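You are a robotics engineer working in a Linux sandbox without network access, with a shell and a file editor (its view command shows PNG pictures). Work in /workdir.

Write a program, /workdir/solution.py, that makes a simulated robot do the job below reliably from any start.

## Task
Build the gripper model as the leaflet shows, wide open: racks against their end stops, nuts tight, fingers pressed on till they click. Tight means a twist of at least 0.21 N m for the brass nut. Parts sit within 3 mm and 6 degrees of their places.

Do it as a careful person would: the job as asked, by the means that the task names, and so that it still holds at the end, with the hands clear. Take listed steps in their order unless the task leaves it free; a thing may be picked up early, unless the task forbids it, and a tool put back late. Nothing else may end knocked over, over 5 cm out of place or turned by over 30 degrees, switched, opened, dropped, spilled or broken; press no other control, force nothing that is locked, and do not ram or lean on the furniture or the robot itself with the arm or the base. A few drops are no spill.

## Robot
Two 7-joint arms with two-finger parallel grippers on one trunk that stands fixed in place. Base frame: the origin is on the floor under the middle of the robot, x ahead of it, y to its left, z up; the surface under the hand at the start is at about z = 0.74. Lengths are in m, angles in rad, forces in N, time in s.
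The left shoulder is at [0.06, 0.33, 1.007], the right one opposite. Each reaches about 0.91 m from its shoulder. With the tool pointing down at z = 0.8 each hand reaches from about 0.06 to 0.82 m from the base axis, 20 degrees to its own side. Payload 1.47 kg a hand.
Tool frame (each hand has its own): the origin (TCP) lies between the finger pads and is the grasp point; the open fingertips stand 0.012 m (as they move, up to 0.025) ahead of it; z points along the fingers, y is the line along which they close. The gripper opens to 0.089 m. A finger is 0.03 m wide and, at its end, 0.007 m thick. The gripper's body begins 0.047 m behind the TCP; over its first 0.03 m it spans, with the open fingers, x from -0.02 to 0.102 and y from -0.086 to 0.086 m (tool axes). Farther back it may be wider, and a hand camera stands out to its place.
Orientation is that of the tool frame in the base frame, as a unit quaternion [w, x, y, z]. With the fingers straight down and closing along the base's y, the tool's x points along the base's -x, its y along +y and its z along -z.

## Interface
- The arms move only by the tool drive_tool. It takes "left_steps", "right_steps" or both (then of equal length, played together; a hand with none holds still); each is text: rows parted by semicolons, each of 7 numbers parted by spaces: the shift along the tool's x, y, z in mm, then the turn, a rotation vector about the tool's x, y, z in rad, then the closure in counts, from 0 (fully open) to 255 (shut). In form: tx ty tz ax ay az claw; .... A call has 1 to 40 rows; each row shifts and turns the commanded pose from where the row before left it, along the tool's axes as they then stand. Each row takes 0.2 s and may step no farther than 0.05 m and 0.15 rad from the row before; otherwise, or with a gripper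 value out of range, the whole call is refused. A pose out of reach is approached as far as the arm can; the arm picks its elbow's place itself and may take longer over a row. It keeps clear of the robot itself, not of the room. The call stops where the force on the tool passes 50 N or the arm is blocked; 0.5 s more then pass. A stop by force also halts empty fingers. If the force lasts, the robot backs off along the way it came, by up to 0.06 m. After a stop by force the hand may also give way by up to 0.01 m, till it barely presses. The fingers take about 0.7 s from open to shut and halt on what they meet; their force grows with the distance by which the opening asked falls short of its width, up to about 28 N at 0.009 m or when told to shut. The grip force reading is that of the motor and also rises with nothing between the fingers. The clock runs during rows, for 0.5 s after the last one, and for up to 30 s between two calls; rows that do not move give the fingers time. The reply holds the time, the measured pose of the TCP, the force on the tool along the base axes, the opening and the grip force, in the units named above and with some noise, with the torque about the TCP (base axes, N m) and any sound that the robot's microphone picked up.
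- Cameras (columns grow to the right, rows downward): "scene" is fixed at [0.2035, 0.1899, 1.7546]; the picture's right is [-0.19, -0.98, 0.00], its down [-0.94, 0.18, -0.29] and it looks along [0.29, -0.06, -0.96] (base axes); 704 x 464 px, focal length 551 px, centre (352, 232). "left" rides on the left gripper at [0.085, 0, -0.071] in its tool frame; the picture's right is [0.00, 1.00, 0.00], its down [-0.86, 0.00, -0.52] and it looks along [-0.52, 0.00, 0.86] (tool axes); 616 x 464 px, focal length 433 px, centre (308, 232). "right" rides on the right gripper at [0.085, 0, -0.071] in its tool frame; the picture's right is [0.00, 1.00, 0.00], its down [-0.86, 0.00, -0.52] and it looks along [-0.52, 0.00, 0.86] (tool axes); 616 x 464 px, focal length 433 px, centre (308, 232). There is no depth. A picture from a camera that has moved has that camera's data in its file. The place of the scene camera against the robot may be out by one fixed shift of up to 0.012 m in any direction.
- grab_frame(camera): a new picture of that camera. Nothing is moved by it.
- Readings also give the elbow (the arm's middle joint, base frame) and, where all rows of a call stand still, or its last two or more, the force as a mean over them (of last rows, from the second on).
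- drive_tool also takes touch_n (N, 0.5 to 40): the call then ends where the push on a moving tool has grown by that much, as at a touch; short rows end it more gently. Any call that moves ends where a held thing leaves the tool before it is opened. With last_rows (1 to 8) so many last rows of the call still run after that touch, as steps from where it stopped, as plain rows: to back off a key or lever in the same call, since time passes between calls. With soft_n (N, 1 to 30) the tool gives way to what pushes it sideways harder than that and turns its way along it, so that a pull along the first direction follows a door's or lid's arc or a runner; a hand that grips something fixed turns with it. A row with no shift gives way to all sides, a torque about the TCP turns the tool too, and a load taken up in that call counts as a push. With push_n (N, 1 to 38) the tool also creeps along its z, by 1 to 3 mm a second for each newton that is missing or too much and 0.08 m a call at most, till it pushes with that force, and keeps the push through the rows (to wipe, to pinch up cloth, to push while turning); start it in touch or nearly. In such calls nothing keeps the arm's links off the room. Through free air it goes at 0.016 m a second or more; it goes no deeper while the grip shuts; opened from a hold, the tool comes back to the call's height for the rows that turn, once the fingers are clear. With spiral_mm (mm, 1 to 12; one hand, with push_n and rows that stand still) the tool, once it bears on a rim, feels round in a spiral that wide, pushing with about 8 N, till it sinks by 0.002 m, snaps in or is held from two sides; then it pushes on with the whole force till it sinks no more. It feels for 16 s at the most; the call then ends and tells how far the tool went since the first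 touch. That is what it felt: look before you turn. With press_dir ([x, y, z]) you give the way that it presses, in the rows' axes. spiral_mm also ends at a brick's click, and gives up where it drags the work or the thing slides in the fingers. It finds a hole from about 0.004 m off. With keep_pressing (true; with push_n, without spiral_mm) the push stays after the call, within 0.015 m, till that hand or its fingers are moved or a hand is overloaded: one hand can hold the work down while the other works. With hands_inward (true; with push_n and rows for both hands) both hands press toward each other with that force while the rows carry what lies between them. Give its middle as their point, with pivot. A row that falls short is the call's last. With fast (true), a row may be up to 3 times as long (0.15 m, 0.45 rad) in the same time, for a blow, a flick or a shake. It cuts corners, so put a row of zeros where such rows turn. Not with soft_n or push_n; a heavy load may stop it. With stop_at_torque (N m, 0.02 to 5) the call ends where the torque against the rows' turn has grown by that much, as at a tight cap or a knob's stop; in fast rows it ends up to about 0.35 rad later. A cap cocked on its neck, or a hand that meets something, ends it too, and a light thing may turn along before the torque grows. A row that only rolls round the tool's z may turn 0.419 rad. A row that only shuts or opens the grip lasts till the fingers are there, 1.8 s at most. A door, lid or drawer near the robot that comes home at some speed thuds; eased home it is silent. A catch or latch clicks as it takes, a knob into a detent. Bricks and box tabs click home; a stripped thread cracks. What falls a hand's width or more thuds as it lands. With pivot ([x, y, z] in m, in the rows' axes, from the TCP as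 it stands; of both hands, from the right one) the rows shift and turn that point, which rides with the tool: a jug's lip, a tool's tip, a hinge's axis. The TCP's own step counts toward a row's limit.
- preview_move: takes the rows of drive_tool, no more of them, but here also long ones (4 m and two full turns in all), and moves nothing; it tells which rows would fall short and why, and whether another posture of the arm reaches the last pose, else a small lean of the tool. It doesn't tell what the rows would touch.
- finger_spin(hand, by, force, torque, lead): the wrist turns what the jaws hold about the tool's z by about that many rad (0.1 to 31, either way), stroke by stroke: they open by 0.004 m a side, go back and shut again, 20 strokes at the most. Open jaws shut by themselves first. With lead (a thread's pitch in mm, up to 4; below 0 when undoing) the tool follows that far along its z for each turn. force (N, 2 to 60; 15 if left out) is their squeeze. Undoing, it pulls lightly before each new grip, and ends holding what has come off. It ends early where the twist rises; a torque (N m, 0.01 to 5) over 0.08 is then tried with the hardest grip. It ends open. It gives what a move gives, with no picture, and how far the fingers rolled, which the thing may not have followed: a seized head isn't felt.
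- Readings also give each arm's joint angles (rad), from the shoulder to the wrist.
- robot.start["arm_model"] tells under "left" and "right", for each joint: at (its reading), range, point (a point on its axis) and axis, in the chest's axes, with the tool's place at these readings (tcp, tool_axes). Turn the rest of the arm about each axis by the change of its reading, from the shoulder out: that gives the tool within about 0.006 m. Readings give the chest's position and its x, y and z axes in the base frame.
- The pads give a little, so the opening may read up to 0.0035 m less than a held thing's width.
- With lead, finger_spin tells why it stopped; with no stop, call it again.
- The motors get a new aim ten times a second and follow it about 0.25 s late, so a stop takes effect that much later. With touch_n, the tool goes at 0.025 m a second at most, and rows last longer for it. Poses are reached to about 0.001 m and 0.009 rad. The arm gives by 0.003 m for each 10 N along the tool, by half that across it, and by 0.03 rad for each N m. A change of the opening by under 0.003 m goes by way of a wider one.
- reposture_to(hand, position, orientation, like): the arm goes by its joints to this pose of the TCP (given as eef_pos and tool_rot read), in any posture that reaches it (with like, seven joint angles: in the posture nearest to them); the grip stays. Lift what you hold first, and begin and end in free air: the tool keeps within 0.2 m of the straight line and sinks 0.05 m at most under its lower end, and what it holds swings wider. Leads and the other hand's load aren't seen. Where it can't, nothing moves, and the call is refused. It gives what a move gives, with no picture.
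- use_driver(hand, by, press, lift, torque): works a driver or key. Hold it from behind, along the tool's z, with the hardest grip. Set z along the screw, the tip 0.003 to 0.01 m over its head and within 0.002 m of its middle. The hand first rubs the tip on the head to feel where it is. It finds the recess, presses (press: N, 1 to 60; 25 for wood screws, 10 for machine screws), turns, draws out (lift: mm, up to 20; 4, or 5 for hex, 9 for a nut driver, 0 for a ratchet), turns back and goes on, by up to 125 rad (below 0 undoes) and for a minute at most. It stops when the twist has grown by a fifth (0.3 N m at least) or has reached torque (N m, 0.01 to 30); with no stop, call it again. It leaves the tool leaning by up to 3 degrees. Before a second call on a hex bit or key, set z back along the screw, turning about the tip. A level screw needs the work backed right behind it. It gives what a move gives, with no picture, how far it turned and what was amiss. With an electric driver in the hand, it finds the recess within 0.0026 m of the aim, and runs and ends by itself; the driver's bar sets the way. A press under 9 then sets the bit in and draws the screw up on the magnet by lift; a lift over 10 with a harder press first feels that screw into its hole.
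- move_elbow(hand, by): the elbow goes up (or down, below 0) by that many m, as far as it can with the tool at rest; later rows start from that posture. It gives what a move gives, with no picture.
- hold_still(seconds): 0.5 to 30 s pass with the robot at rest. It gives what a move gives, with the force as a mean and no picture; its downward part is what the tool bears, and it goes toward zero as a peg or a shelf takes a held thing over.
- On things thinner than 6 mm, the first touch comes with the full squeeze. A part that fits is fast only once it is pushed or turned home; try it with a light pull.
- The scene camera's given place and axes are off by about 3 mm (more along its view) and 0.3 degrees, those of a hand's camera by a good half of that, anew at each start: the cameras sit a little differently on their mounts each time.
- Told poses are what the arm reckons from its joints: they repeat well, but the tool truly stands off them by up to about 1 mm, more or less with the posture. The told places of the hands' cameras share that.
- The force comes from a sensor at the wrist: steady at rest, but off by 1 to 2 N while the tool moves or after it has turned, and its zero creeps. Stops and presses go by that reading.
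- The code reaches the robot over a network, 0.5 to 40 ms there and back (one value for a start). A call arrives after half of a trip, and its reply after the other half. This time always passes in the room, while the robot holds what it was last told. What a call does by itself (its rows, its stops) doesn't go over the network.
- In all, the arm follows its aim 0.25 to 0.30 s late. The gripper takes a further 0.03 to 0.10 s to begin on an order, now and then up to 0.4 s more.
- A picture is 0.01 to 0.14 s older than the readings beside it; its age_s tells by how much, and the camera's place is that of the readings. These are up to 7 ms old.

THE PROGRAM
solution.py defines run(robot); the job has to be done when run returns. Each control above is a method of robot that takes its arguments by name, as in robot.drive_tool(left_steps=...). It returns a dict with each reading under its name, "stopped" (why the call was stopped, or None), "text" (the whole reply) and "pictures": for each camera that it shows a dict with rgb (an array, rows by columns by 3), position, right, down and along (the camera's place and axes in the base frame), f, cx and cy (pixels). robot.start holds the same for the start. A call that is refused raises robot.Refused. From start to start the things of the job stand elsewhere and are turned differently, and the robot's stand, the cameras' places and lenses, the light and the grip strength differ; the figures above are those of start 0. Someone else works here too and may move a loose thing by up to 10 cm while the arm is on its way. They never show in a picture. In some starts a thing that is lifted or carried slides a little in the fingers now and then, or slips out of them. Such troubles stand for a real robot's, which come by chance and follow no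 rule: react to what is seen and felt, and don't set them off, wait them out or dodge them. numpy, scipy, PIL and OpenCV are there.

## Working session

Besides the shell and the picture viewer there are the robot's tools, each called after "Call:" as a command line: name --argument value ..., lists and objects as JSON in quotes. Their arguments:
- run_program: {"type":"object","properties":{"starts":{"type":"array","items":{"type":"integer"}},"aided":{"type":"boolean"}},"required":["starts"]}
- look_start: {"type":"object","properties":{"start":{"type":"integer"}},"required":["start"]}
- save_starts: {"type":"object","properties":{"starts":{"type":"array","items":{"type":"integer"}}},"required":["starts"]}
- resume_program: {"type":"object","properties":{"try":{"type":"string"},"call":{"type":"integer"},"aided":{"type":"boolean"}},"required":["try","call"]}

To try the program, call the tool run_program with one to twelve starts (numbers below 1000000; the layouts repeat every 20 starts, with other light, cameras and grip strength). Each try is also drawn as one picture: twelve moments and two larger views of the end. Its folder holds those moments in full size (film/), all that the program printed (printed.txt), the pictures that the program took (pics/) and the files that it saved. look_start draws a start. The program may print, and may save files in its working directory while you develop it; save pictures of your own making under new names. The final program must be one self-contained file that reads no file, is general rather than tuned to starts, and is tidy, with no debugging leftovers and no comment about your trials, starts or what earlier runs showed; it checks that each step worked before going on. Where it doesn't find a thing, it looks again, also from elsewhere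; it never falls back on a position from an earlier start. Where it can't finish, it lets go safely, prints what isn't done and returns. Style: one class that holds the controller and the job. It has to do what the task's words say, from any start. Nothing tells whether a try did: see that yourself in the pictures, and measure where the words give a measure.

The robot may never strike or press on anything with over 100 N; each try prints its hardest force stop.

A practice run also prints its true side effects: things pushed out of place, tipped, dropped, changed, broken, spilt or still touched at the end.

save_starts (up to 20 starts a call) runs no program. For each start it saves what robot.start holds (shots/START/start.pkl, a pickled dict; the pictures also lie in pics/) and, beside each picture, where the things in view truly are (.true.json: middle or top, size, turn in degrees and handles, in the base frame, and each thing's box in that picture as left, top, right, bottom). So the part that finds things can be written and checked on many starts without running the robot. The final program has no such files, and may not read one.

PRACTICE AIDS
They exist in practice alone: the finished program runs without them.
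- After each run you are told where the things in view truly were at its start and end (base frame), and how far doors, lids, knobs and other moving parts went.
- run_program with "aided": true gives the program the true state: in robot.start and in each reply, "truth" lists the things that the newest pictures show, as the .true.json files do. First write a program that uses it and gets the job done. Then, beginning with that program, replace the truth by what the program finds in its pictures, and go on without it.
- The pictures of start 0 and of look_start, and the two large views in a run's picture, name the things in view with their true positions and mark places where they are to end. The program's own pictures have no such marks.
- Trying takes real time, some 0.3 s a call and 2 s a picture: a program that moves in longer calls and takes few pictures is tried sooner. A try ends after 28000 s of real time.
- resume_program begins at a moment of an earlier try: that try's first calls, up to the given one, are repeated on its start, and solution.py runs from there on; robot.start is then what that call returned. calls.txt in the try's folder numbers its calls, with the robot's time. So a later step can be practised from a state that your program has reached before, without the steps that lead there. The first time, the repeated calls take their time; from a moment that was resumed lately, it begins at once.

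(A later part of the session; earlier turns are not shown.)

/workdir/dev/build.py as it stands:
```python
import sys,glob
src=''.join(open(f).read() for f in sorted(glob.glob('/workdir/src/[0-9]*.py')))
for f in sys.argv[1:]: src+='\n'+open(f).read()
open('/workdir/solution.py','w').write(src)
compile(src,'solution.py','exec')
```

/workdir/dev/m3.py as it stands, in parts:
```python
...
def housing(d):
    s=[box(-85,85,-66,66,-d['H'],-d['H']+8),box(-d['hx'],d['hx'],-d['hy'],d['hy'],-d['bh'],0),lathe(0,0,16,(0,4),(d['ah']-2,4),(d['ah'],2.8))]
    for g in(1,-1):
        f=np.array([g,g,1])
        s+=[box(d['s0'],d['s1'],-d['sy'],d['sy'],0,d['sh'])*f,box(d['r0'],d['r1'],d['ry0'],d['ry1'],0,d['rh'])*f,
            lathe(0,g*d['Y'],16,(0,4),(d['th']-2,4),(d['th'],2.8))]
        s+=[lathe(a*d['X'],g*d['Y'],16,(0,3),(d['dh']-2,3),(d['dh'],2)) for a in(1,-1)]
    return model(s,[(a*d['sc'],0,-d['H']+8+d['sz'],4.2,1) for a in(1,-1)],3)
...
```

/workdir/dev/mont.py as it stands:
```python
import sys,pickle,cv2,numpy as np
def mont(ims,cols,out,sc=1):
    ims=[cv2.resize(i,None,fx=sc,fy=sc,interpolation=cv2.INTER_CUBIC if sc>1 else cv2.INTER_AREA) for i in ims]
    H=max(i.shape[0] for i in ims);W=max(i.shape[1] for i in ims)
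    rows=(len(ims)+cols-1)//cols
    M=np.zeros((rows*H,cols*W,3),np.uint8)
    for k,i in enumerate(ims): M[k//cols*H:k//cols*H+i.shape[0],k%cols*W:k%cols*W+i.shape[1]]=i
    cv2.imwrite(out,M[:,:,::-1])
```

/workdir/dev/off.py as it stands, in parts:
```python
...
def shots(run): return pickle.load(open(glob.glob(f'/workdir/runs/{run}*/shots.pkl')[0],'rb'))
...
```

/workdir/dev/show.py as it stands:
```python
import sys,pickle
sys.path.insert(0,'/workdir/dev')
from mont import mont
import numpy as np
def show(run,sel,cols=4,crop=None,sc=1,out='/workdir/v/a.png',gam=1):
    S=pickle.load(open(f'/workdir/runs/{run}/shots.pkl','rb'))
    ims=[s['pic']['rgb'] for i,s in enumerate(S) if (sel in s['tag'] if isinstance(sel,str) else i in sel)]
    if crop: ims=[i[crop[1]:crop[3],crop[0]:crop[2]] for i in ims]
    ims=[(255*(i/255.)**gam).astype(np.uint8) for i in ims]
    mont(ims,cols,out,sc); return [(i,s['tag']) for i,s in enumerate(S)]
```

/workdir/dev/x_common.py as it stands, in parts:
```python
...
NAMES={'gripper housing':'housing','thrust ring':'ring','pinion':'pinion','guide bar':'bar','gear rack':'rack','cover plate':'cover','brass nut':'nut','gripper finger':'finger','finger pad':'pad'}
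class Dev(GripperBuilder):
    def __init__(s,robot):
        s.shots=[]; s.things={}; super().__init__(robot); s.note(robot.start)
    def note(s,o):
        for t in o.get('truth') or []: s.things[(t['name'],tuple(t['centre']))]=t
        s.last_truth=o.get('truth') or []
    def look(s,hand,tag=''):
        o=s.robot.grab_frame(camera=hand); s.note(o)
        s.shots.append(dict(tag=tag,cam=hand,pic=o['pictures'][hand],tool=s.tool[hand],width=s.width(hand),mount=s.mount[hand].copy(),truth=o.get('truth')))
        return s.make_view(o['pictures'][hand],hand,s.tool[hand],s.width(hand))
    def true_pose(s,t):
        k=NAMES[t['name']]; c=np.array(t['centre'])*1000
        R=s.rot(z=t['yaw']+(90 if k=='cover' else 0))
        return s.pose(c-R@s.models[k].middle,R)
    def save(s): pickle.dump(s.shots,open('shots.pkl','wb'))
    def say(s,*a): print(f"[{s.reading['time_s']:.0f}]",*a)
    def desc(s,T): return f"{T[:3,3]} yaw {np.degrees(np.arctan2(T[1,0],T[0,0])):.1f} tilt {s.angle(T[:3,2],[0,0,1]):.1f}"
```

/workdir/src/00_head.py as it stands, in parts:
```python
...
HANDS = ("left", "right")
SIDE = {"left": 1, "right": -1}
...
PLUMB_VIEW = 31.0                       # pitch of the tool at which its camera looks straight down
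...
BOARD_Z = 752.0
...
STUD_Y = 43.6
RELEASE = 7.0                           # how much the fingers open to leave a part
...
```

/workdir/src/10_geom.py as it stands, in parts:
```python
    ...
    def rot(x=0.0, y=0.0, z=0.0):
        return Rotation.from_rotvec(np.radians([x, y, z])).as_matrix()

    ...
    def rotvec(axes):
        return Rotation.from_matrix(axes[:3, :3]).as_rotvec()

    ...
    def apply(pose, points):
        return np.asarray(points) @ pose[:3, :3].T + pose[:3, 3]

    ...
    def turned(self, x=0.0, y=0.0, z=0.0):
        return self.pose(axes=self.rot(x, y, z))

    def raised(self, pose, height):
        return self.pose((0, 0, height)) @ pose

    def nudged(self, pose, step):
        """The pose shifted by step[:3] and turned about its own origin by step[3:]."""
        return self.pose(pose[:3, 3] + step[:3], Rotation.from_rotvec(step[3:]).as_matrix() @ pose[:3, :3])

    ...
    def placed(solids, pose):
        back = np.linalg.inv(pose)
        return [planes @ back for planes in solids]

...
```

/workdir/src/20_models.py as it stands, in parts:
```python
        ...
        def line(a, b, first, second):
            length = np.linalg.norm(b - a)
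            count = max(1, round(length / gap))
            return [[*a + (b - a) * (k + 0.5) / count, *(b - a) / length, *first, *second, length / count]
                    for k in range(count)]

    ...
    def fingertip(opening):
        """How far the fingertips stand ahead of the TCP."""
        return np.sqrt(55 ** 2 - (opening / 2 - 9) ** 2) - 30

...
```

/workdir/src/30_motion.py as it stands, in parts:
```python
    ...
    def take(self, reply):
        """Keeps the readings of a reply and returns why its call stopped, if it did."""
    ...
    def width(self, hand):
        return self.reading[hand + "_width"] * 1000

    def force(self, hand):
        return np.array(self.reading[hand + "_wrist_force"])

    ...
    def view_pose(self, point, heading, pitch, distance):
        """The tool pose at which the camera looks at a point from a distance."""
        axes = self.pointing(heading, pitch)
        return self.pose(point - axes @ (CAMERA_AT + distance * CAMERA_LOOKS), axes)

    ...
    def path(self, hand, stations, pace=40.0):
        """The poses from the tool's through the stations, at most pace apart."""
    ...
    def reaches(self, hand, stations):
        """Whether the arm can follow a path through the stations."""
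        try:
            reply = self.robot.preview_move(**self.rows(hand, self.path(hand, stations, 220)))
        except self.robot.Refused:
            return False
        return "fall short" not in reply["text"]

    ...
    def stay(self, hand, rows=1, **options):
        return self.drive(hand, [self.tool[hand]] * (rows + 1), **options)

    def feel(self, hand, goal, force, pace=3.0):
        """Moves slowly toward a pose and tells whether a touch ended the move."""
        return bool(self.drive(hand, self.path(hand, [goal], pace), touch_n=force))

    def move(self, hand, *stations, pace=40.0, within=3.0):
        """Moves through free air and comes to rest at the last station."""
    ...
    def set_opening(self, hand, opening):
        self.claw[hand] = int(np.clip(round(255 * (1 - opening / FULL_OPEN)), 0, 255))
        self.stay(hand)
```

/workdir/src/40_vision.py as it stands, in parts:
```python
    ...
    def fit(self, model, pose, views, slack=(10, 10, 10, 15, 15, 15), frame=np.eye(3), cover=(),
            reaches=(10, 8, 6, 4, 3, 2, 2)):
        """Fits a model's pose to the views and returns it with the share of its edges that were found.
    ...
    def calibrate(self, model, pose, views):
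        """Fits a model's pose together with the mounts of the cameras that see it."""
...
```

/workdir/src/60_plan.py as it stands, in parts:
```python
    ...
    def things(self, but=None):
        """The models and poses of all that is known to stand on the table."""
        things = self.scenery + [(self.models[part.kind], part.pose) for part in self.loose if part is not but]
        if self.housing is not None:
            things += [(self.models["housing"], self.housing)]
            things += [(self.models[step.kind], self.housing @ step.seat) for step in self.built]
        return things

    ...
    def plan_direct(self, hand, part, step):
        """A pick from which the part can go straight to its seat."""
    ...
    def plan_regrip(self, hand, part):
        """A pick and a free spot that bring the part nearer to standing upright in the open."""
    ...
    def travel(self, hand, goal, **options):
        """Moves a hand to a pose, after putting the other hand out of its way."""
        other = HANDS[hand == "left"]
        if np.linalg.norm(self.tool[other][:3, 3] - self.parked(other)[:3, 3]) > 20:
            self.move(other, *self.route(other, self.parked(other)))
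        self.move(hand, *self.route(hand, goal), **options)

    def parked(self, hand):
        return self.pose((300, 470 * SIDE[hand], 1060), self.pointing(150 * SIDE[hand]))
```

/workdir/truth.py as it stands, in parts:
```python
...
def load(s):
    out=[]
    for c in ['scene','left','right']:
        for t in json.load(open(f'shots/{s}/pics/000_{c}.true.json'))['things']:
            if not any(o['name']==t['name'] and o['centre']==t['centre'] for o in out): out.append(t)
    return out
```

```bash
cd /workdir; cat > src/70_handle.py <<'EOF'
    # ------------------------------------------------------------------ handling

    def pick(self, plan):
        """Takes a part, after a last look at it from just above."""
        hand, part, grip = plan.hand, plan.part, plan.grip
        self.set_opening(hand, grip.width + plan.play)
        self.travel(hand, plan.tool @ self.pose((0, 0, -45)))
        if not self.still_there(part, hand):
            raise RuntimeError(f"the {part.kind} has moved")
        tool = part.pose @ grip.pose
        if self.feel(hand, tool, 5, pace=5) and np.linalg.norm((self.tool[hand] - tool)[:3, 3]) > 2:
            self.move(hand, tool @ self.pose((0, 0, -45)))
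            raise RuntimeError(f"the fingers met something on their way to the {part.kind}")
        self.set_opening(hand, 0)
        self.say("gripped", self.width(hand), "of", grip.width, "off", (np.linalg.inv(tool) @ self.tool[hand])[:3, 3], self.force(hand))  # dbg
        if not -2.5 < self.width(hand) - grip.width < 1.6:
            self.let_go(hand, grip.width + plan.play)
            raise RuntimeError(f"the fingers did not close well on the {part.kind}")
        inside = np.linalg.inv(self.tool[hand]) @ part.pose
        inside = self.pose((inside[0, 3], 0, inside[2, 3]), inside[:3, :3])
        inside[1, 3] = np.linalg.inv(grip.pose)[1, 3]
        inside[:3, :3] = grip.pose[:3, :3].T
        self.loose.remove(part)
        self.held = Record(hand=hand, part=part, width=grip.width, grip=np.linalg.inv(inside))
        self.move(hand, self.raised(self.tool[hand], 20), pace=10)

    def holds(self):
        return self.width(self.held.hand) > self.held.width - 3

    def let_go(self, hand, opening):
        """Opens the fingers and draws them back."""
        self.set_opening(hand, opening)
        self.held = None
        self.move(hand, self.tool[hand] @ self.pose((0, 0, -35)), pace=8)

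    def set_down(self, pose):
        """Leaves the held part standing at a pose on the board."""
        held = self.held
        hand = held.hand
        self.travel(hand, self.raised(pose @ held.grip, 18))
        self.check_hold(self.look(hand))
        self.move(hand, self.raised(pose @ held.grip, 8), pace=10)
        self.feel(hand, self.raised(pose @ held.grip, -4), 2.5, pace=2)
        held.part.pose = pose
        self.loose.append(held.part)
        self.let_go(hand, held.width + 12)

    def check_hold(self, view):
        """Finds how the part sits in the fingers now."""
        held = self.held
        if not self.holds():
            raise RuntimeError(f"the {held.part.kind} slipped out")
        model, tool = self.models[held.part.kind], view.tool
        guess = tool @ np.linalg.inv(held.grip)
        pose, score = self.fit(model, guess, [view], (1.5, 1, 0.03, 0.1, 0.2, 0.3), tool, reaches=(6, 4, 3, 2, 2))
        slid, better = self.fit(model, guess, [view], (5, 1, 5, 0.1, 8, 0.3), tool, reaches=(16, 12, 8, 6, 4, 3, 2, 2))
        self.say("hold", (pose - guess)[:3, 3] @ tool[:3, :3], round(score, 2), "free", (slid - guess)[:3, 3] @ tool[:3, :3], np.degrees(self.rotvec(slid @ np.linalg.inv(guess))) @ tool[:3, :3], round(better, 2))  # dbg
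        held.grip = np.linalg.inv(slid if better > score + 0.12 else pose) @ tool

    def hover(self, step, symmetry):
        """Brings the held part just over its seat by sight and returns the tool's pose at the seat."""
        held = self.held
        hand, rise = held.hand, step.entry - step.seat[2, 3]
        seat = step.seat @ symmetry
        self.travel(hand, self.housing @ self.raised(seat, rise + 9) @ held.grip)
        view = self.look(hand)
        self.check_hold(view)
        self.track_housing(view)
        self.move(hand, self.housing @ self.raised(seat, rise + 4) @ held.grip, pace=10, within=0.6)
        return self.housing @ seat @ held.grip

    def above(self, hand, goal):
        return (self.tool[hand] - goal)[:3, 3] @ self.housing[:3, 2]

    def sink(self, hand, goal, force):
        """Lowers the tool toward a pose, and a little beyond, until it meets a force."""
        self.feel(hand, self.nudged(goal, np.r_[-(2 + 0.35 * force) * self.housing[:3, 2], 0, 0, 0]), force)
        self.say("sink", (self.tool[hand] - goal)[:3, 3], self.force(hand), self.reading[hand + "_torque"], self.sounds())  # dbg
        return self.above(hand, goal)

    def insert(self, hand, goal, left):
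        """Lowers the held part to within a height of its seat, feeling for the way where it catches."""
        for _ in range(3):
            if self.sink(hand, goal, 5) < left:
                return True
            stop = self.stay(hand, 3, push_n=9, spiral_mm=3)
            self.say("spiral", (self.tool[hand] - goal)[:3, 3], stop)  # dbg
            if self.above(hand, goal) < left:
                return True
            goal = self.nudged(self.tool[hand], np.r_[-self.above(hand, goal) * self.housing[:3, 2], 0, 0, 0])
        return False

    def sounds(self):
        return [line for line in self.reading["text"].split("\n") if not line.startswith(("left", "right", "chest", "time_s"))]

EOF
cat > src/80_job.py <<'EOF'
    # ----------------------------------------------------------------------- job

    def steps(self):
        """The leaflet's steps: a part, its seat on the housing, and the height at which it first meets something."""
        steps = []
        for kind, count, at, yaw, entry in (
                ("ring", 1, (0, 0, 0), 0, 22.5), ("pinion", 1, (0, 0, 8), -4.5, 22.5),
                ("bar", 2, (0, STUD_Y, 0), 0, 32.2), ("rack", 2, (-53.5, 0, 0), 0, 16),
                ("cover", 1, (0, 0, 16), 90, 32.2), ("nut", 2, (0, STUD_Y, 24), 0, 32.2),
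                ("finger", 2, (-43, 0, 25), 0, 35.5), ("pad", 2, (-28, 0, 58.5), 0, 75)):
            seat = self.pose(at, self.rot(z=yaw))
            steps += [Record(kind=kind, seat=self.turned(z=180 * k) @ seat, entry=entry) for k in range(count)]
        return steps

EOF
cat > dev/x_asm.py <<'EOF'
class Aided(Dev):
    def still_there(b,part,hand):
        v=b.look(hand,'pre '+part.kind); m=b.models[part.kind]
        X,sc=b.fit(m,part.pose,part.views+[v],slack=(2,2,.3,.1,.1,3),reaches=(4,3,2,2))
        b.say('pre',(X-part.pose)[:3,3],round(sc,2)); part.pose=X
        return True
    def track_housing(b,v):
        cover=[x for st in b.built for x in b.placed(b.models[st.kind].planes,b.housing@st.seat)]
        if b.held: cover+=b.placed(b.models[b.held.part.kind].planes,v.tool@np.linalg.inv(b.held.grip))
        H2,s2=b.fit(b.models['housing'],b.housing,[v],slack=(5,5,.01,.005,.005,3),cover=cover,reaches=(8,6,4,3,2,2))
        b.say('housing moved (tool axes)',(H2-b.housing)[:3,3]@v.tool[:3,:3],round(yaw_of(H2)-yaw_of(b.housing),2),round(s2,2)); b.housing=H2
def run(robot):
    b=Aided(robot)
    try: go(b)
    finally: b.save()
def yaw_of(T): return np.degrees(np.arctan2(T[1,0],T[0,0]))
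def go(b):
    robot=b.robot
    for h in HANDS: b.move(h,b.parked(h))
    V=[]; b.things_={}
    for h in HANDS:
        b.travel(h,b.view_pose(np.array([420,100+SIDE[h]*170,BOARD_Z]),180,PLUMB_VIEW,460)); b.look(h,'survey')
        H=[b.true_pose(t) for t in b.truths.values() if 'housing' in t['name']][0]
        for hd,p,d in((180,31,280),(95,10,200),(0,0,170),(-15,-20,230),(250,10,200)):
            g=b.view_pose(H[:3,3]+[0,0,10],SIDE[h]*hd,p,d)
            if b.reaches(h,[g]): b.move(h,g); V.append(b.look(h,'housing'))
    B=[t for t in b.truths.values() if 'board' in t['name']][0]
    b.board=b.pose((B['centre'][0]*1000,B['centre'][1]*1000,BOARD_Z)); b.scenery=[(b.models['board'],b.board)]
    b.loose=[Record(kind=NAMES[t['name']],pose=b.true_pose(t)) for t in b.truths.values() if t['name'] in NAMES and 'housing' not in t['name']]
    b.housing=b.calibrate(b.models['housing'],H,V)
    b.say('housing',b.desc(b.housing),'true',b.desc(H),b.mount)
    for step in b.steps():
        k=step.kind; part=[p for p in b.loose if p.kind==k][0]
        h='left' if part.pose[1,3]>50 else 'right'
        m=b.models[k]; c=b.apply(part.pose,m.middle); part.views=[]
        for hd,p in((170,15),(80,5)):
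            b.travel(h,b.view_pose(c,SIDE[h]*hd,p,210)); part.views.append(b.look(h,k))
        T=part.pose; part.pose,sc=b.fit(m,T,part.views,slack=(5,5,.3,.1,.1,10)); b.say('==',k,h,b.desc(part.pose),round(sc,2),'true',b.desc(T))
        plan=b.plan_direct(h,part,step)
        if not plan:
            plan=b.plan_regrip(h,part); b.say('regrip',plan and b.desc(plan.goal)); b.pick(plan); b.set_down(plan.goal); part.views=[]
            for hd,p in((170,15),(80,5)):
                b.travel(h,b.view_pose(part.pose[:3,3],SIDE[h]*hd,p,210)); part.views.append(b.look(h,k))
            part.pose,sc=b.fit(m,part.pose,part.views,slack=(5,5,.3,.1,.1,10)); plan=b.plan_direct(h,part,step)
        b.say('grip',b.apply(plan.grip.pose,[0,0,b.fingertip(plan.grip.width)]),plan.grip.width,plan.play)
        sym=np.linalg.inv(b.housing@step.seat)@plan.goal
        b.pick(plan); goal=b.hover(step,sym)
        if k=='nut':
            b.sink(h,goal,4)
            for n in range(3):
                stop=b.take(robot.finger_spin(hand=h,by=20,lead=1.25,torque=0.3)); b.say('spin',(b.tool[h]-goal)[:3,3],b.force(h),b.sounds(),stop)
                if stop: break
        elif k in('finger','pad'):
            b.sink(h,goal,4); b.sink(h,goal,10); b.sink(h,goal,25)
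        else: b.insert(h,goal,1.5)
        b.let_go(h,plan.grip.width+RELEASE); v=b.look(h,k+' after')
        cover=[x for mm,pp in b.things() for x in b.placed(mm.planes,pp)]
        X,s4=b.fit(m,plan.goal,[v],slack=(2,2,.1,.1,.1,3),cover=cover,reaches=(6,4,3,2,2)); b.say('after',b.desc(np.linalg.inv(b.housing)@X),round(s4,2))
        b.built.append(step)
    b.travel(h,b.view_pose(b.housing[:3,3]+[0,0,30],SIDE[h]*170,0,220)); b.look(h,'end')
    b.travel(h,b.parked(h))
EOF
sed -i 's/s\.things={}/s.truths={}/; s/s\.things\[/s.truths[/' dev/x_common.py
python3 dev/build.py dev/x_common.py dev/x_asm.py
```

```text
(no output)
```

Call:
run_program --starts '[11]' --aided true

```text
start 11: the program crashed; ended at 113 s after 69 calls; force stops 0; side effects: none; picture: runs/013_start11/film.png
truly, at the start (base frame, m): gripper housing middle [0.375, 0.1, 0.791], turned -90.0 degrees; thrust ring middle [0.41, 0.23, 0.756], turned 37.0 degrees; pinion middle [0.277, -0.094, 0.76], turned 157.0 degrees; cover plate middle [0.525, 0.06, 0.756], turned 163.0 degrees; guide bar middle [0.548, 0.261, 0.76], turned -112.0 degrees; gear rack middle [0.438, 0.31, 0.77], turned -88.0 degrees; finger pad middle [0.364, 0.223, 0.763], turned -153.0 degrees; guide bar middle [0.505, -0.24, 0.748], turned 5.0 degrees; gear rack middle [0.436, -0.123, 0.77], turned 132.0 degrees; finger pad middle [0.365, -0.009, 0.763], turned -97.0 degrees; brass nut middle [0.295, 0.327, 0.759], turned 69.0 degrees; gripper finger middle [0.399, 0.401, 0.777], turned 4.0 degrees; brass nut middle [0.279, -0.217, 0.759], turned -159.0 degrees; gripper finger middle [0.332, -0.147, 0.777], turned -174.0 degrees; gripper kit board middle [0.4, 0.1, 0.746], turned -90.0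 degrees; yellow plug middle [0.477, 0.477, 0.746], turned -11.0 degrees
truly, at the end (base frame, m): gripper housing middle [0.375, 0.1, 0.791], turned -90.0 degrees; thrust ring middle [0.376, 0.1, 0.802], turned 59.0 degrees; pinion middle [0.36, -0.077, 0.76], turned 159.0 degrees; cover plate middle [0.525, 0.06, 0.756], turned 163.0 degrees; guide bar middle [0.548, 0.261, 0.76], turned -112.0 degrees; gear rack middle [0.438, 0.31, 0.77], turned -88.0 degrees; finger pad middle [0.364, 0.223, 0.763], turned -153.0 degrees; guide bar middle [0.505, -0.24, 0.748], turned 5.0 degrees; gear rack middle [0.436, -0.123, 0.77], turned 132.0 degrees; finger pad middle [0.365, -0.009, 0.763], turned -97.0 degrees; brass nut middle [0.295, 0.327, 0.759], turned 69.0 degrees; gripper finger middle [0.399, 0.401, 0.777], turned 4.0 degrees; brass nut middle [0.279, -0.217, 0.759], turned -159.0 degrees; gripper finger middle [0.332, -0.147, 0.777], turned -174.0 degrees; gripper kit board middle [0.4, 0.1, 0.746], turned -90.0 degrees; yellow plug middle [0.477, 0.477, 0.746], turned -11.0 degrees
[60] housing [375.08 100.1  797.65] yaw -90.0 tilt 0.2 true [375.  100.  797.9] yaw -90.0 tilt 0.0 {'left': array([ 3.34,  2.05, -2.88,  0.  , -0.01, -0.  ]), 'right': array([-0.17, -1.3 ,  0.97, -0.01,  0.  ,  0.  ])}
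[71] == ring left [409.84 229.08 751.93] yaw 37.8 tilt 0.0 0.73 true [410. 230. 752.] yaw 37.0 tilt 0.0
[71] grip [0.  0.  1.5] 22 16
[76] pre [-0.19  0.19  0.16] 0.64
[80] gripped 22.0 of 22 off [ 0.73  0.08 -0.25] [-0.1  0.1  0.3]
[83] hold [-0.    0.53 -0.01] 0.7 free [ 1.1   0.61 -1.25] [ 0.03 -0.09  0.  ] 0.76
[83] housing moved (tool axes) [ 0.8   0.55 -0.01] -0.13 0.71
[87] sink [0.21 0.1  0.53] [ 0.  -0.2 -0.2] [0.03, 0.05, 0.0] ["stopped in row 11 (left hand): the force on the tool changed by as much as was asked; the commanded pose now lies on the row's line, as far along as the tool got"]
[90] after [0.06 0.53 0.03] yaw 149.8 tilt 0.0 0.71
[100] == pinion right [277.4  -93.51 752.36] yaw 156.5 tilt 0.0 0.52 true [277. -94. 752.] yaw 157.0 tilt 0.0
[100] grip [-0.   0.   1.5] 39.5 16
[106] pre [-0.03  0.17  0.04] 0.49
[110] gripped 0.0 of 39.5 off [0.27 1.2  0.14] [-0.1 -0.2 -0.1]
Traceback (most recent call last):
  File "solution.py", line 853, in run
    try: go(b)
         ~~^^^
  File "solution.py", line 886, in go
    b.pick(plan); goal=b.hover(step,sym)
    ~~~~~~^^^^^^
  File "solution.py", line 726, in pick
    raise RuntimeError(f"the fingers did not close well on the {part.kind}")
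RuntimeError: the fingers did not close well on the pinion
```

```bash
cd /workdir; cut -c1-420 runs/013_start11/printed.txt
```

```text
[60] housing [375.08 100.1  797.65] yaw -90.0 tilt 0.2 true [375.  100.  797.9] yaw -90.0 tilt 0.0 {'left': array([ 3.34,  2.05, -2.88,  0.  , -0.01, -0.  ]), 'right': array([-0.17, -1.3 ,  0.97, -0.01,  0.  ,  0.  ])}
[71] == ring left [409.84 229.08 751.93] yaw 37.8 tilt 0.0 0.73 true [410. 230. 752.] yaw 37.0 tilt 0.0
[71] grip [0.  0.  1.5] 22 16
[76] pre [-0.19  0.19  0.16] 0.64
[80] gripped 22.0 of 22 off [ 0.73  0.08 -0.25] [-0.1  0.1  0.3]
[83] hold [-0.    0.53 -0.01] 0.7 free [ 1.1   0.61 -1.25] [ 0.03 -0.09  0.  ] 0.76
[83] housing moved (tool axes) [ 0.8   0.55 -0.01] -0.13 0.71
[87] sink [0.21 0.1  0.53] [ 0.  -0.2 -0.2] [0.03, 0.05, 0.0] ["stopped in row 11 (left hand): the force on the tool changed by as much as was asked; the commanded pose now lies on the row's line, as far along as the tool got"]
[90] after [0.06 0.53 0.03] yaw 149.8 tilt 0.0 0.71
[100] == pinion right [277.4  -93.51 752.36] yaw 156.5 tilt 0.0 0.52 true [277. -94. 752.] yaw 157.0 tilt 0.0
[100] grip [-0.   0.   1.5] 39.5 16
[106] pre [-0.03  0.17  0.04] 0.49
[110] gripped 0.0 of 39.5 off [0.27 1.2  0.14] [-0.1 -0.2 -0.1]
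Traceback (most recent call last):
  File "solution.py", line 853, in run
    try: go(b)
         ~~^^^
  File "solution.py", line 886, in go
    b.pick(plan); goal=b.hover(step,sym)
    ~~~~~~^^^^^^
  File "solution.py", line 726, in pick
    raise RuntimeError(f"the fingers did not close well on the {part.kind}")
RuntimeError: the fingers did not close well on the pinion
```

```bash
cd /workdir; python3 - <<'EOF'
p='dev/x_asm.py'; s=open(p).read()
s=s.replace('''    for step in b.steps():
        k=step.kind;''','''    for step in b.steps():
        for attempt in range(3):
            try: h=one(b,step); break
            except RuntimeError as e:
                b.say('TROUBLE',e,b.sounds()); h=b.lasth; b.held=None; b.set_opening(h,89)
                b.truths={}
                for h in HANDS:
                    b.travel(h,b.view_pose(np.array([420,100+SIDE[h]*170,BOARD_Z]),180,PLUMB_VIEW,460)); b.look(h,'survey')
                b.loose=[Record(kind=NAMES[t['name']],pose=b.true_pose(t)) for t in b.truths.values() if t['name'] in NAMES and 'housing' not in t['name'] and t['centre'][2]<.79]
    b.travel(h,b.view_pose(b.housing[:3,3]+[0,0,30],SIDE[h]*170,0,220)); b.look(h,'end')
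    b.travel(h,b.parked(h))
def one(b,step):
        robot=b.robot
        k=step.kind;''')
s=s.replace("else 'right'\n","else 'right'; b.lasth=h\n")
i=s.index("        b.built.append(step)")
s=s[:i]+"        b.built.append(step); return h\n"
open(p,'w').write(s)
p='src/70_handle.py'; s=open(p).read()
s=s.replace('return [line for line in','return [line[:400] for line in').replace('"chest", "time_s"))]','"chest", "time_s")) and "as was asked" not in line]')
open(p,'w').write(s)
EOF
python3 dev/build.py dev/x_common.py dev/x_asm.py
```

```text
(no output)
```

Call:
run_program --starts '[11]' --aided true

```text
start 11: the program ran to its end; ended at 841 s after 330 calls; force stops 0; side effects: none; picture: runs/014_start11/film.png
truly, at the start (base frame, m): gripper housing middle [0.375, 0.1, 0.791], turned -90.0 degrees; thrust ring middle [0.41, 0.23, 0.756], turned 37.0 degrees; pinion middle [0.277, -0.094, 0.76], turned 157.0 degrees; cover plate middle [0.525, 0.06, 0.756], turned 163.0 degrees; guide bar middle [0.548, 0.261, 0.76], turned -112.0 degrees; gear rack middle [0.438, 0.31, 0.77], turned -88.0 degrees; finger pad middle [0.364, 0.223, 0.763], turned -153.0 degrees; guide bar middle [0.505, -0.24, 0.748], turned 5.0 degrees; gear rack middle [0.436, -0.123, 0.77], turned 132.0 degrees; finger pad middle [0.365, -0.009, 0.763], turned -97.0 degrees; brass nut middle [0.295, 0.327, 0.759], turned 69.0 degrees; gripper finger middle [0.399, 0.401, 0.777], turned 4.0 degrees; brass nut middle [0.279, -0.217, 0.759], turned -159.0 degrees; gripper finger middle [0.332, -0.147, 0.777], turned -174.0 degrees; gripper kit board middle [0.4, 0.1, 0.746], turned -90.0 degrees; yellow plug middle [0.477, 0.477, 0.746], turned -11.0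 degrees
truly, at the end (base frame, m): gripper housing middle [0.373, 0.099, 0.791], turned -89.0 degrees; pinion middle [0.374, 0.098, 0.814], turned -179.0 degrees; cover plate middle [0.373, 0.098, 0.818], turned -89.0 degrees; guide bar middle [0.417, 0.099, 0.806], turned -89.0 degrees; gear rack middle [0.362, 0.111, 0.816], turned -88.0 degrees; finger pad middle [0.373, 0.126, 0.869], turned -89.0 degrees; guide bar middle [0.33, 0.097, 0.806], turned 91.0 degrees; gear rack middle [0.385, 0.086, 0.816], turned 92.0 degrees; finger pad middle [0.374, 0.071, 0.869], turned 91.0 degrees; brass nut middle [0.417, 0.1, 0.83], turned -92.0 degrees; gripper finger middle [0.373, 0.141, 0.849], turned -88.0 degrees; brass nut middle [0.33, 0.098, 0.83], turned 114.0 degrees; gripper finger middle [0.374, 0.056, 0.849], turned 92.0 degrees; yellow plug middle [0.477, 0.477, 0.746], turned -11.0 degrees; yellow plug middle [0.512, 0.477, 0.746], turned -42.0 degrees; yellow lead middle [0.495, 0.595, 0.742]
] 22 16
[705] pre [ 0.18 -0.05 -0.04] 0.66
[709] gripped 22.0 of 22 off [ 0.19 -0.82 -0.02] [-0.2  0.1  0.2]
[714] hold [ 0.46  0.71 -0.02] 0.56 free [ 0.81  0.71 -0.6 ] [ 0.01  0.43 -0.02] 0.6
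[714] housing moved (tool axes) [ 0.94  1.49 -0.01] 0.7 0.59
[718] sink [ 0.58 -0.05 10.63] [-0.4  0.   0.5] [0.04, 0.0, 0.0] []
[720] sink [ 0.98 -0.45 10.63] [0.3 0.4 0.4] [-0.01, 0.01, -0.01] []
[721] sink [ 0.58 -0.55  9.73] [ 0.1 -0.2 -0.4] [0.03, 0.02, 0.01] []
[724] after [-43.56   1.69  25.16] yaw -0.8 tilt 0.2 0.53
[734] == finger right [ 332.21 -146.68  752.86] yaw -173.9 tilt 0.1 0.71 true [ 332. -147.  752.] yaw -174.0 tilt 0.0
[734] grip [0. 0. 3.] 42 16
[737] pre [-0.09  0.02  0.34] 0.71
[741] gripped 41.9 of 42 off [-0.11  0.   -0.52] [ 0.   0.2 -0.2]
[746] hold [-0.29 -0.91 -0.02] 0.62 free [ 0.36 -0.81 -0.58] [ 0.09  0.89 -0.2 ] 0.65
[746] housing moved (tool axes) [-0.08 -2.59  0.01] 0.11 0.51
[749] sink [ 0.12  0.12 11.45] [0.2 0.3 0.4] [-0.03, 0.01, 0.01] []
[750] sink [ 0.32  0.42 11.45] [0.3 0.2 0.4] [0.02, 0.01, -0.01] []
[752] sink [0.92 1.42 0.25] [-4.1 -3.8 19.8] [-0.33, -0.04, -0.08] ['heard: snap']
[757] after [45.61  0.11 25.09] yaw 179.4 tilt 0.1 0.28
[767] == pad left [364.01 222.25 751.69] yaw -153.0 tilt 0.0 0.66 true [364. 223. 752.] yaw -153.0 tilt 0.0
[767] grip [0. 0. 6.] 14 16
[772] pre [-0.28 -0.08 -0.03] 0.66
[775] gripped 14.0 of 14 off [ 0.61  0.03 -0.17] [ 0.3  0.  -0.1]
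[780] hold [-1.36  0.   -0.  ] 0.46 free [ 0.68  0.   -4.46] [-0.   -9.78 -0.01] 0.73
[780] housing moved (tool axes) [1.01 1.58 0.01] -0.19 0.51
[784] sink [ 0.89 -0.76 18.45] [ 0.3  0.2 -0.1] [0.02, 0.06, 0.0] ['heard: snap']
[786] sink [ 0.59 -0.16 13.65] [-0.6  0.5  1.4] [0.01, 0.05, 0.02] []
[787] sink [ 0.89 -0.96 12.55] [-0.6  0.9  1.5] [0.0, 0.13, -0.04] []
[790] after [-30.05  -2.31  58.51] yaw -1.3 tilt 0.0 0.1
[802] == pad right [365.01  -8.42 752.33] yaw -96.6 tilt 0.1 0.65 true [365.  -9. 752.] yaw -97.0 tilt 0.0
[802] grip [0. 0. 3.] 22 16
[811] pre [ 0.26 -0.07 -0.07] 0.53
[815] gripped 22.3 of 22 off [-0.37 -0.21 -0.37] [ 0.  -0.2  0.2]
[822] hold [-0.64  0.    0.01] 0.48 free [ 2.46  0.   -5.3 ] [ -0.07 -11.69   0.67] 0.69
[822] housing moved (tool axes) [ 1.24 -0.44 -0.01] 0.52 0.68
[827] sink [-0.28  0.54 19.17] [ 0.1  2.3 -0.7] [0.07, 0.05, 0.0] []
[828] sink [-0.08  1.34 16.27] [1.3 3.5 0.8] [0.01, 0.04, 0.02] []
[830] sink [-0.08  1.54 14.47] [1.3 3.4 0.9] [-0.06, -0.02, 0.02] []
[833] after [28.55  0.18 58.49] yaw 179.2 tilt 0.0 0.56
```

```bash
cd /workdir; grep -v -E '\] (pre|grip) ' runs/014_start11/printed.txt | cut -c1-420 | tail -n +8 | head -70
```

```text
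[102] == pinion right [276.95 -93.61 752.7 ] yaw 156.5 tilt 0.0 0.54 true [277. -94. 752.] yaw 157.0 tilt 0.0
[112] gripped 40.300000000000004 of 39.5 off [ 0.16  0.32 -0.71] [-0.2  0.2 -0.3]
[115] hold [ 0.54 -0.29 -0.03] 0.4 free [ 3.09 -0.33 -2.64] [ 0.02  0.01 -0.06] 0.51
[115] housing moved (tool axes) [ 0.59  0.2  -0.02] 0.51 0.47
[120] sink [ 0.43 -0.02  0.93] [ 0.2 -0.1  0.9] [0.0, 0.05, 0.0] []
[123] after [0.14 0.21 8.26] yaw -94.8 tilt 0.1 0.4
[136] == bar left [547.85 260.16 752.49] yaw -112.3 tilt 0.0 0.85 true [548. 261. 752.] yaw -112.0 tilt 0.0
[142] gripped 20.0 of 20 off [-0.26 -0.26  0.77] [-0.2 -0.1  0.3]
[146] hold [-0.47  0.83 -0.06] 0.68 free [ 0.1   0.88 -0.91] [0.01 0.45 0.03] 0.78
[146] housing moved (tool axes) [0.97 0.06 0.01] -0.56 0.7
[150] sink [-0.09  0.78  0.54] [ 0.  -0.1  0.7] [0.0, 0.06, -0.05] []
[153] after [-0.55 43.88  0.29] yaw 0.1 tilt 0.1 0.86
[163] == bar right [ 505.01 -240.16  741.28] yaw 4.7 tilt 0.1 0.89 true [ 505. -240.  740.] yaw 5.0 tilt 0.0
[172] gripped 20.0 of 20 off [-0.1  -0.17  0.18] [-0.4  0.   0.3]
[177] hold [ 0.24 -0.51  0.02] 0.8 free [ 0.12 -0.52  0.23] [ 0.01 -0.15  0.06] 0.82
[177] housing moved (tool axes) [0.15 0.91 0.01] 0.48 0.38
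[180] sink [ 0.23  0.64 33.8 ] [0.3 0.3 0.2] [0.06, 0.07, 0.0] []
[189] spiral [-1.17  2.44  2.1 ] stopped in row 3 (right hand): it sank and bears again, or is held from two sides; the commanded pose is now the measured one
[190] sink [-0.01  0.4   2.1 ] [ 0.4  0.2 -0.2] [-0.01, 0.02, -0.01] []
[207] spiral [-0.61 -1.4   1.9 ] None
[208] sink [-0.01  0.3   2.  ] [ 0.2 -0.2  0. ] [0.1, 0.03, 0.0] []
[225] spiral [-0.41 -1.6   1.8 ] None
[229] after [  0.76 -44.63   0.35] yaw -178.7 tilt 0.1 0.72
[241] == rack left [447.58 348.88 752.52] yaw -87.9 tilt 0.1 0.66 true [447.95 350.38 752.25] yaw -88.0 tilt 0.0
[250] gripped 18.0 of 18 off [-0.25 -0.13 -0.45] [0.3 0.  0.6]
[254] hold [-0.2   0.72 -0.01] 0.24 free [ 0.26  1.62 -0.64] [-0.06  0.2   0.16] 0.59
[254] housing moved (tool axes) [-0.61  1.59 -0.  ] 0.57 0.56
[256] sink [ 0.44  0.46 11.1 ] [-0.1  0.4  0.2] [0.0, -0.03, 0.01] []
[259] spiral [ 0.84 -0.24  1.1 ] stopped in row 3 (left hand): it sank and bears again, or is held from two sides; the commanded pose is now the measured one
[262] after [-53.33   0.54   0.18] yaw -0.0 tilt 0.3 0.67
[272] == rack right [ 454.39 -160.13  753.65] yaw 131.8 tilt 0.1 0.64 true [ 454.34 -160.33  752.25] yaw 132.0 tilt 0.0
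[280] gripped 18.0 of 18 off [-0.61  0.04 -0.43] [0.2 0.1 0.1]
[284] hold [ 0.5  -0.68  0.03] 0.72 free [ 0.36 -0.89  0.77] [-0.11  1.3   0.04] 0.74
[284] housing moved (tool axes) [-0.82 -2.4  -0.  ] -0.05 0.52
[287] sink [0.33 0.44 6.05] [ 0.3 -0.3 -0.9] [-0.01, -0.03, 0.0] []
[296] spiral [2.33 4.74 1.95] stopped in row 3 (right hand): it sank and bears again, or is held from two sides; the commanded pose is now the measured one
[297] sink [-0.01  0.1   1.95] [-0.3 -0.4  0.1] [-0.02, -0.03, -0.02] []
[310] spiral [ 0.29 -2.2   1.55] stopped in row 3 (right hand): it sank and bears again, or is held from two sides; the commanded pose is now the measured one
[311] sink [-0.11  0.1   1.45] [0.  0.  0.1] [-0.02, 0.01, 0.03] []
[314] after [55.66  0.94 -0.02] yaw 180.0 tilt 0.1 0.14
[326] == cover left [524.87  59.35 751.64] yaw -107.2 tilt 0.1 0.74 true [525.  60. 752.] yaw -107.0 tilt 0.0
[333] gripped 48.099999999999994 of 48 off [ 0.37 -0.48  0.44] [0.1 0.3 0. ]
[339] hold [-0.91  1.23 -0.07] 0.61 free [-0.39  1.43 -0.94] [ 0.    0.15 -0.02] 0.74
[339] housing moved (tool axes) [0.2  1.81 0.  ] -0.13 0.59
[341] sink [0.31 0.   8.83] [-0.3  0.   0.4] [0.0, -0.03, -0.01] []
[359] spiral [-0.49 -1.1   0.33] None
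[363] after [-1.47 -0.74 16.19] yaw 90.1 tilt 0.3 0.3
[370] == nut left [295.04 326.33 751.7 ] yaw 69.2 tilt 0.0 0.65 true [295.  327.  751.5] yaw 69.0 tilt 0.0
[378] gripped 28.8 of 29 off [ 0.25  0.04 -0.12] [-0.4  0.3  0.7]
[382] hold [-0.25  0.69 -0.02] 0.63 free [ 0.7   0.72 -0.94] [0.05 0.25 0.13] 0.68
[382] housing moved (tool axes) [0.28 0.12 0.  ] -0.13 0.63
[386] sink [-0.48  0.36  6.69] [-0.4  0.1  0.3] [0.02, 0.06, 0.0] []
[448] spin [-0.58  1.16  3.59] [-0.6  0.8 -0.9] ['fingers rolled: 17.628', 'strokes: 7'] None
[508] spin [-0.48  0.56  0.19] [-0.9  1.1 -1. ] ['fingers rolled: 15.708', 'strokes: 6'] None
[527] spin [0.82 1.16 0.29] [0.  0.  0.1] ['fingers rolled: 0.017', 'strokes: 2', 'stopped: the twist at the wrist rose to the torque asked for'] the twist at the wrist rose to the torque asked for
[530] after [-0.31 44.09 24.15] yaw 118.1 tilt 0.1 0.65
[540] == nut right [ 279.25 -216.64  752.31] yaw -158.7 tilt 0.0 0.73 true [ 279.  -217.   751.5] yaw -159.0 tilt 0.0
[547] gripped 28.8 of 29 off [0.07 0.15 0.33] [-0.3  0.1  0. ]
[551] hold [ 0.   -0.6  -0.02] 0.63 free [ 0.77 -0.65 -0.74] [-0.06  0.13 -0.04] 0.66
[551] housing moved (tool axes) [0.05 0.21 0.  ] 0.0 0.37
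[555] sink [-0.41  0.71  7.95] [ 0.2  3.4 -2.9] [0.01, -0.01, -0.03] []
[619] spin [-0.81  0.81  4.25] [-0.1  0.   0.2] ['fingers rolled: 19.373', 'strokes: 7'] None
[686] spin [-0.81  0.51  3.05] [-0.3  0.1  0.4] ['fingers rolled: 14.207', 'strokes: 7', 'stopped: the twist at the wrist rose to the torque asked for'] the twist at the wrist rose to the torque asked for
[689] after [ -0.34 -45.    24.15] yaw -34.5 tilt 0.1 0.58
[699] == finger left [398.91 399.9  752.17] yaw 4.3 tilt 0.1 0.68 true [399. 401. 752.] yaw 4.0 tilt 0.0
[709] gripped 22.0 of 22 off [ 0.19 -0.82 -0.02] [-0.2  0.1  0.2]
[714] hold [ 0.46  0.71 -0.02] 0.56 free [ 0.81  0.71 -0.6 ] [ 0.01  0.43 -0.02] 0.6
[714] housing moved (tool axes) [ 0.94  1.49 -0.01] 0.7 0.59
[718] sink [ 0.58 -0.05 10.63] [-0.4  0.   0.5] [0.04, 0.0, 0.0] []
[720] sink [ 0.98 -0.45 10.63] [0.3 0.4 0.4] [-0.01, 0.01, -0.01] []
```

```bash
cd /workdir; ls -la --time-style=full-iso runs/014_start11/pics | sed -n '4p;$p'; ls -la --time-style=full-iso runs/014_start11 | tail -6; python3 -c "
import sys; sys.path.insert(0,'dev')
from show import *
S=pickle.load(open('runs/014_start11/shots.pkl','rb'))
I=[i-1 for i,s in enumerate(S) if 'after' in s['tag']]; print(I)
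show('014_start11',[I[k] for k in (1,3,4,5,6,8,9,10,11,12)]+[len(S)-1,len(S)-2],4,None,.75,gam=.8)"
```

```text
-rw-r--r-- 1 agent agent    197 1970-01-01 00:00:00.000000000 +0000 000_left.json
-rw-r--r-- 1 agent agent 426398 1970-01-01 00:00:00.000000000 +0000 373_right.png
drwxr-xr-x  2 agent agent     4096 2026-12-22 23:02:47.881228954 +0000 film
-rw-r--r--  1 agent agent  1679060 1970-01-01 00:00:00.000000000 +0000 film.png
drwxr-xr-x  2 agent agent     4096 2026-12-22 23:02:13.119965370 +0000 pics
-rw-r--r--  1 agent agent     9185 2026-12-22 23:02:08.969227532 +0000 printed.txt
-rw-r--r--  1 agent agent 67113818 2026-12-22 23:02:18.181227868 +0000 shots.pkl
-rw-r--r--  1 agent agent    49855 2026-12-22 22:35:21.411174875 +0000 solution.py
[15, 20, 25, 30, 35, 40, 45, 50, 55, 60, 65, 70, 75]
```

View /workdir/v/a.png

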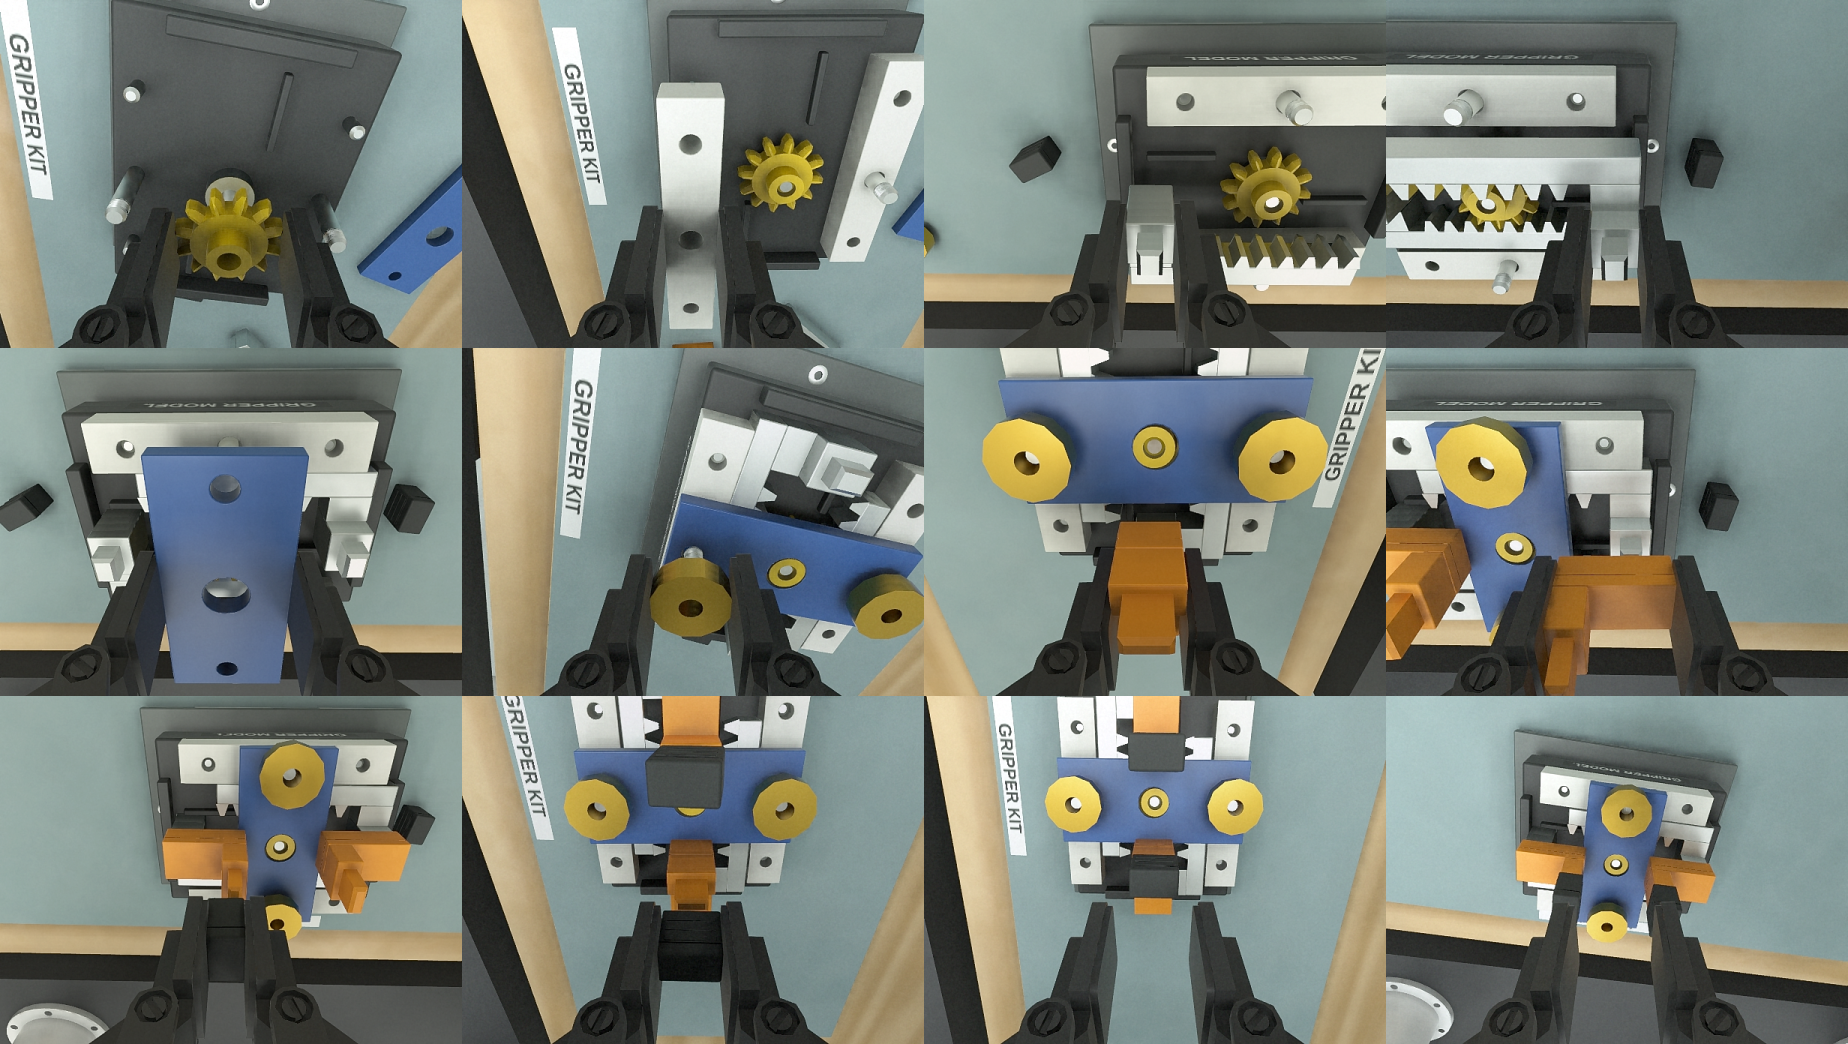

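```bash
cd /workdir; for r in runs/008* runs/009* runs/01*; do echo $r $(stat -c %y $r/solution.py | cut -c12-19) $(stat -c %y $r/printed.txt | cut -c12-19) $(stat -c %y $r/film | cut -c12-19) $(tail -1 $r/calls.txt); done; awk '{print $4}' runs/014_start11/calls.txt | sort | uniq -c; df -h . | tail -1; nproc
```

```text
runs/008_start20 21:53:02 21:53:37 21:53:49 16 26.3 s drive_tool
runs/008_start22 21:53:00 21:53:33 21:53:44 16 25.8 s drive_tool
runs/008_start23 21:53:48 21:54:19 21:54:29 16 25.6 s drive_tool
runs/008_start24 21:54:21 21:54:52 21:55:03 16 26.0 s drive_tool
runs/008_start25 21:53:00 21:53:33 21:53:46 16 26.1 s drive_tool
runs/008_start26 21:53:47 21:54:18 21:54:28 16 25.8 s drive_tool
runs/008_start27 21:53:47 21:54:19 21:54:29 16 26.4 s drive_tool
runs/008_start28 21:53:42 21:54:15 21:54:25 16 26.5 s drive_tool
runs/008_start29 21:54:25 21:54:55 21:55:04 16 25.9 s drive_tool
runs/008_start30 21:53:02 21:53:36 21:53:48 16 25.9 s drive_tool
runs/009_start31 21:55:41 21:56:11 21:56:22 16 25.6 s drive_tool
runs/009_start32 21:55:43 21:56:12 21:56:23 16 26.3 s drive_tool
runs/009_start33 21:56:18 21:56:46 21:56:54 16 26.0 s drive_tool
runs/009_start34 21:56:21 21:56:49 21:56:58 16 26.5 s drive_tool
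runs/009_start35 21:55:43 21:56:14 21:56:24 16 26.0 s drive_tool
runs/009_start36 21:56:17 21:56:45 21:56:54 16 25.7 s drive_tool
runs/009_start37 21:55:43 21:56:13 21:56:23 16 25.8 s drive_tool
runs/009_start38 21:56:53 21:57:20 21:57:29 16 26.3 s drive_tool
runs/009_start39 21:56:18 21:56:45 21:56:54 16 26.0 s drive_tool
runs/010_start11 22:00:39 22:06:46 22:07:17 146 248.0 s drive_tool
runs/011_start11 22:20:25 22:24:00 22:24:50 95 164.3 s drive_tool
runs/012_start11 22:27:10 22:28:03 22:28:11 29 55.5 s drive_tool
runs/013_start11 22:32:27 22:34:33 22:34:41 69 112.7 s drive_tool
runs/014_start11 22:35:21 23:02:08 23:02:47 330 840.8 s drive_tool
    224 drive_tool
      5 finger_spin
     78 grab_frame
     23 preview_move
/dev/vda        252G  2.1G   80G   3% /
2
```

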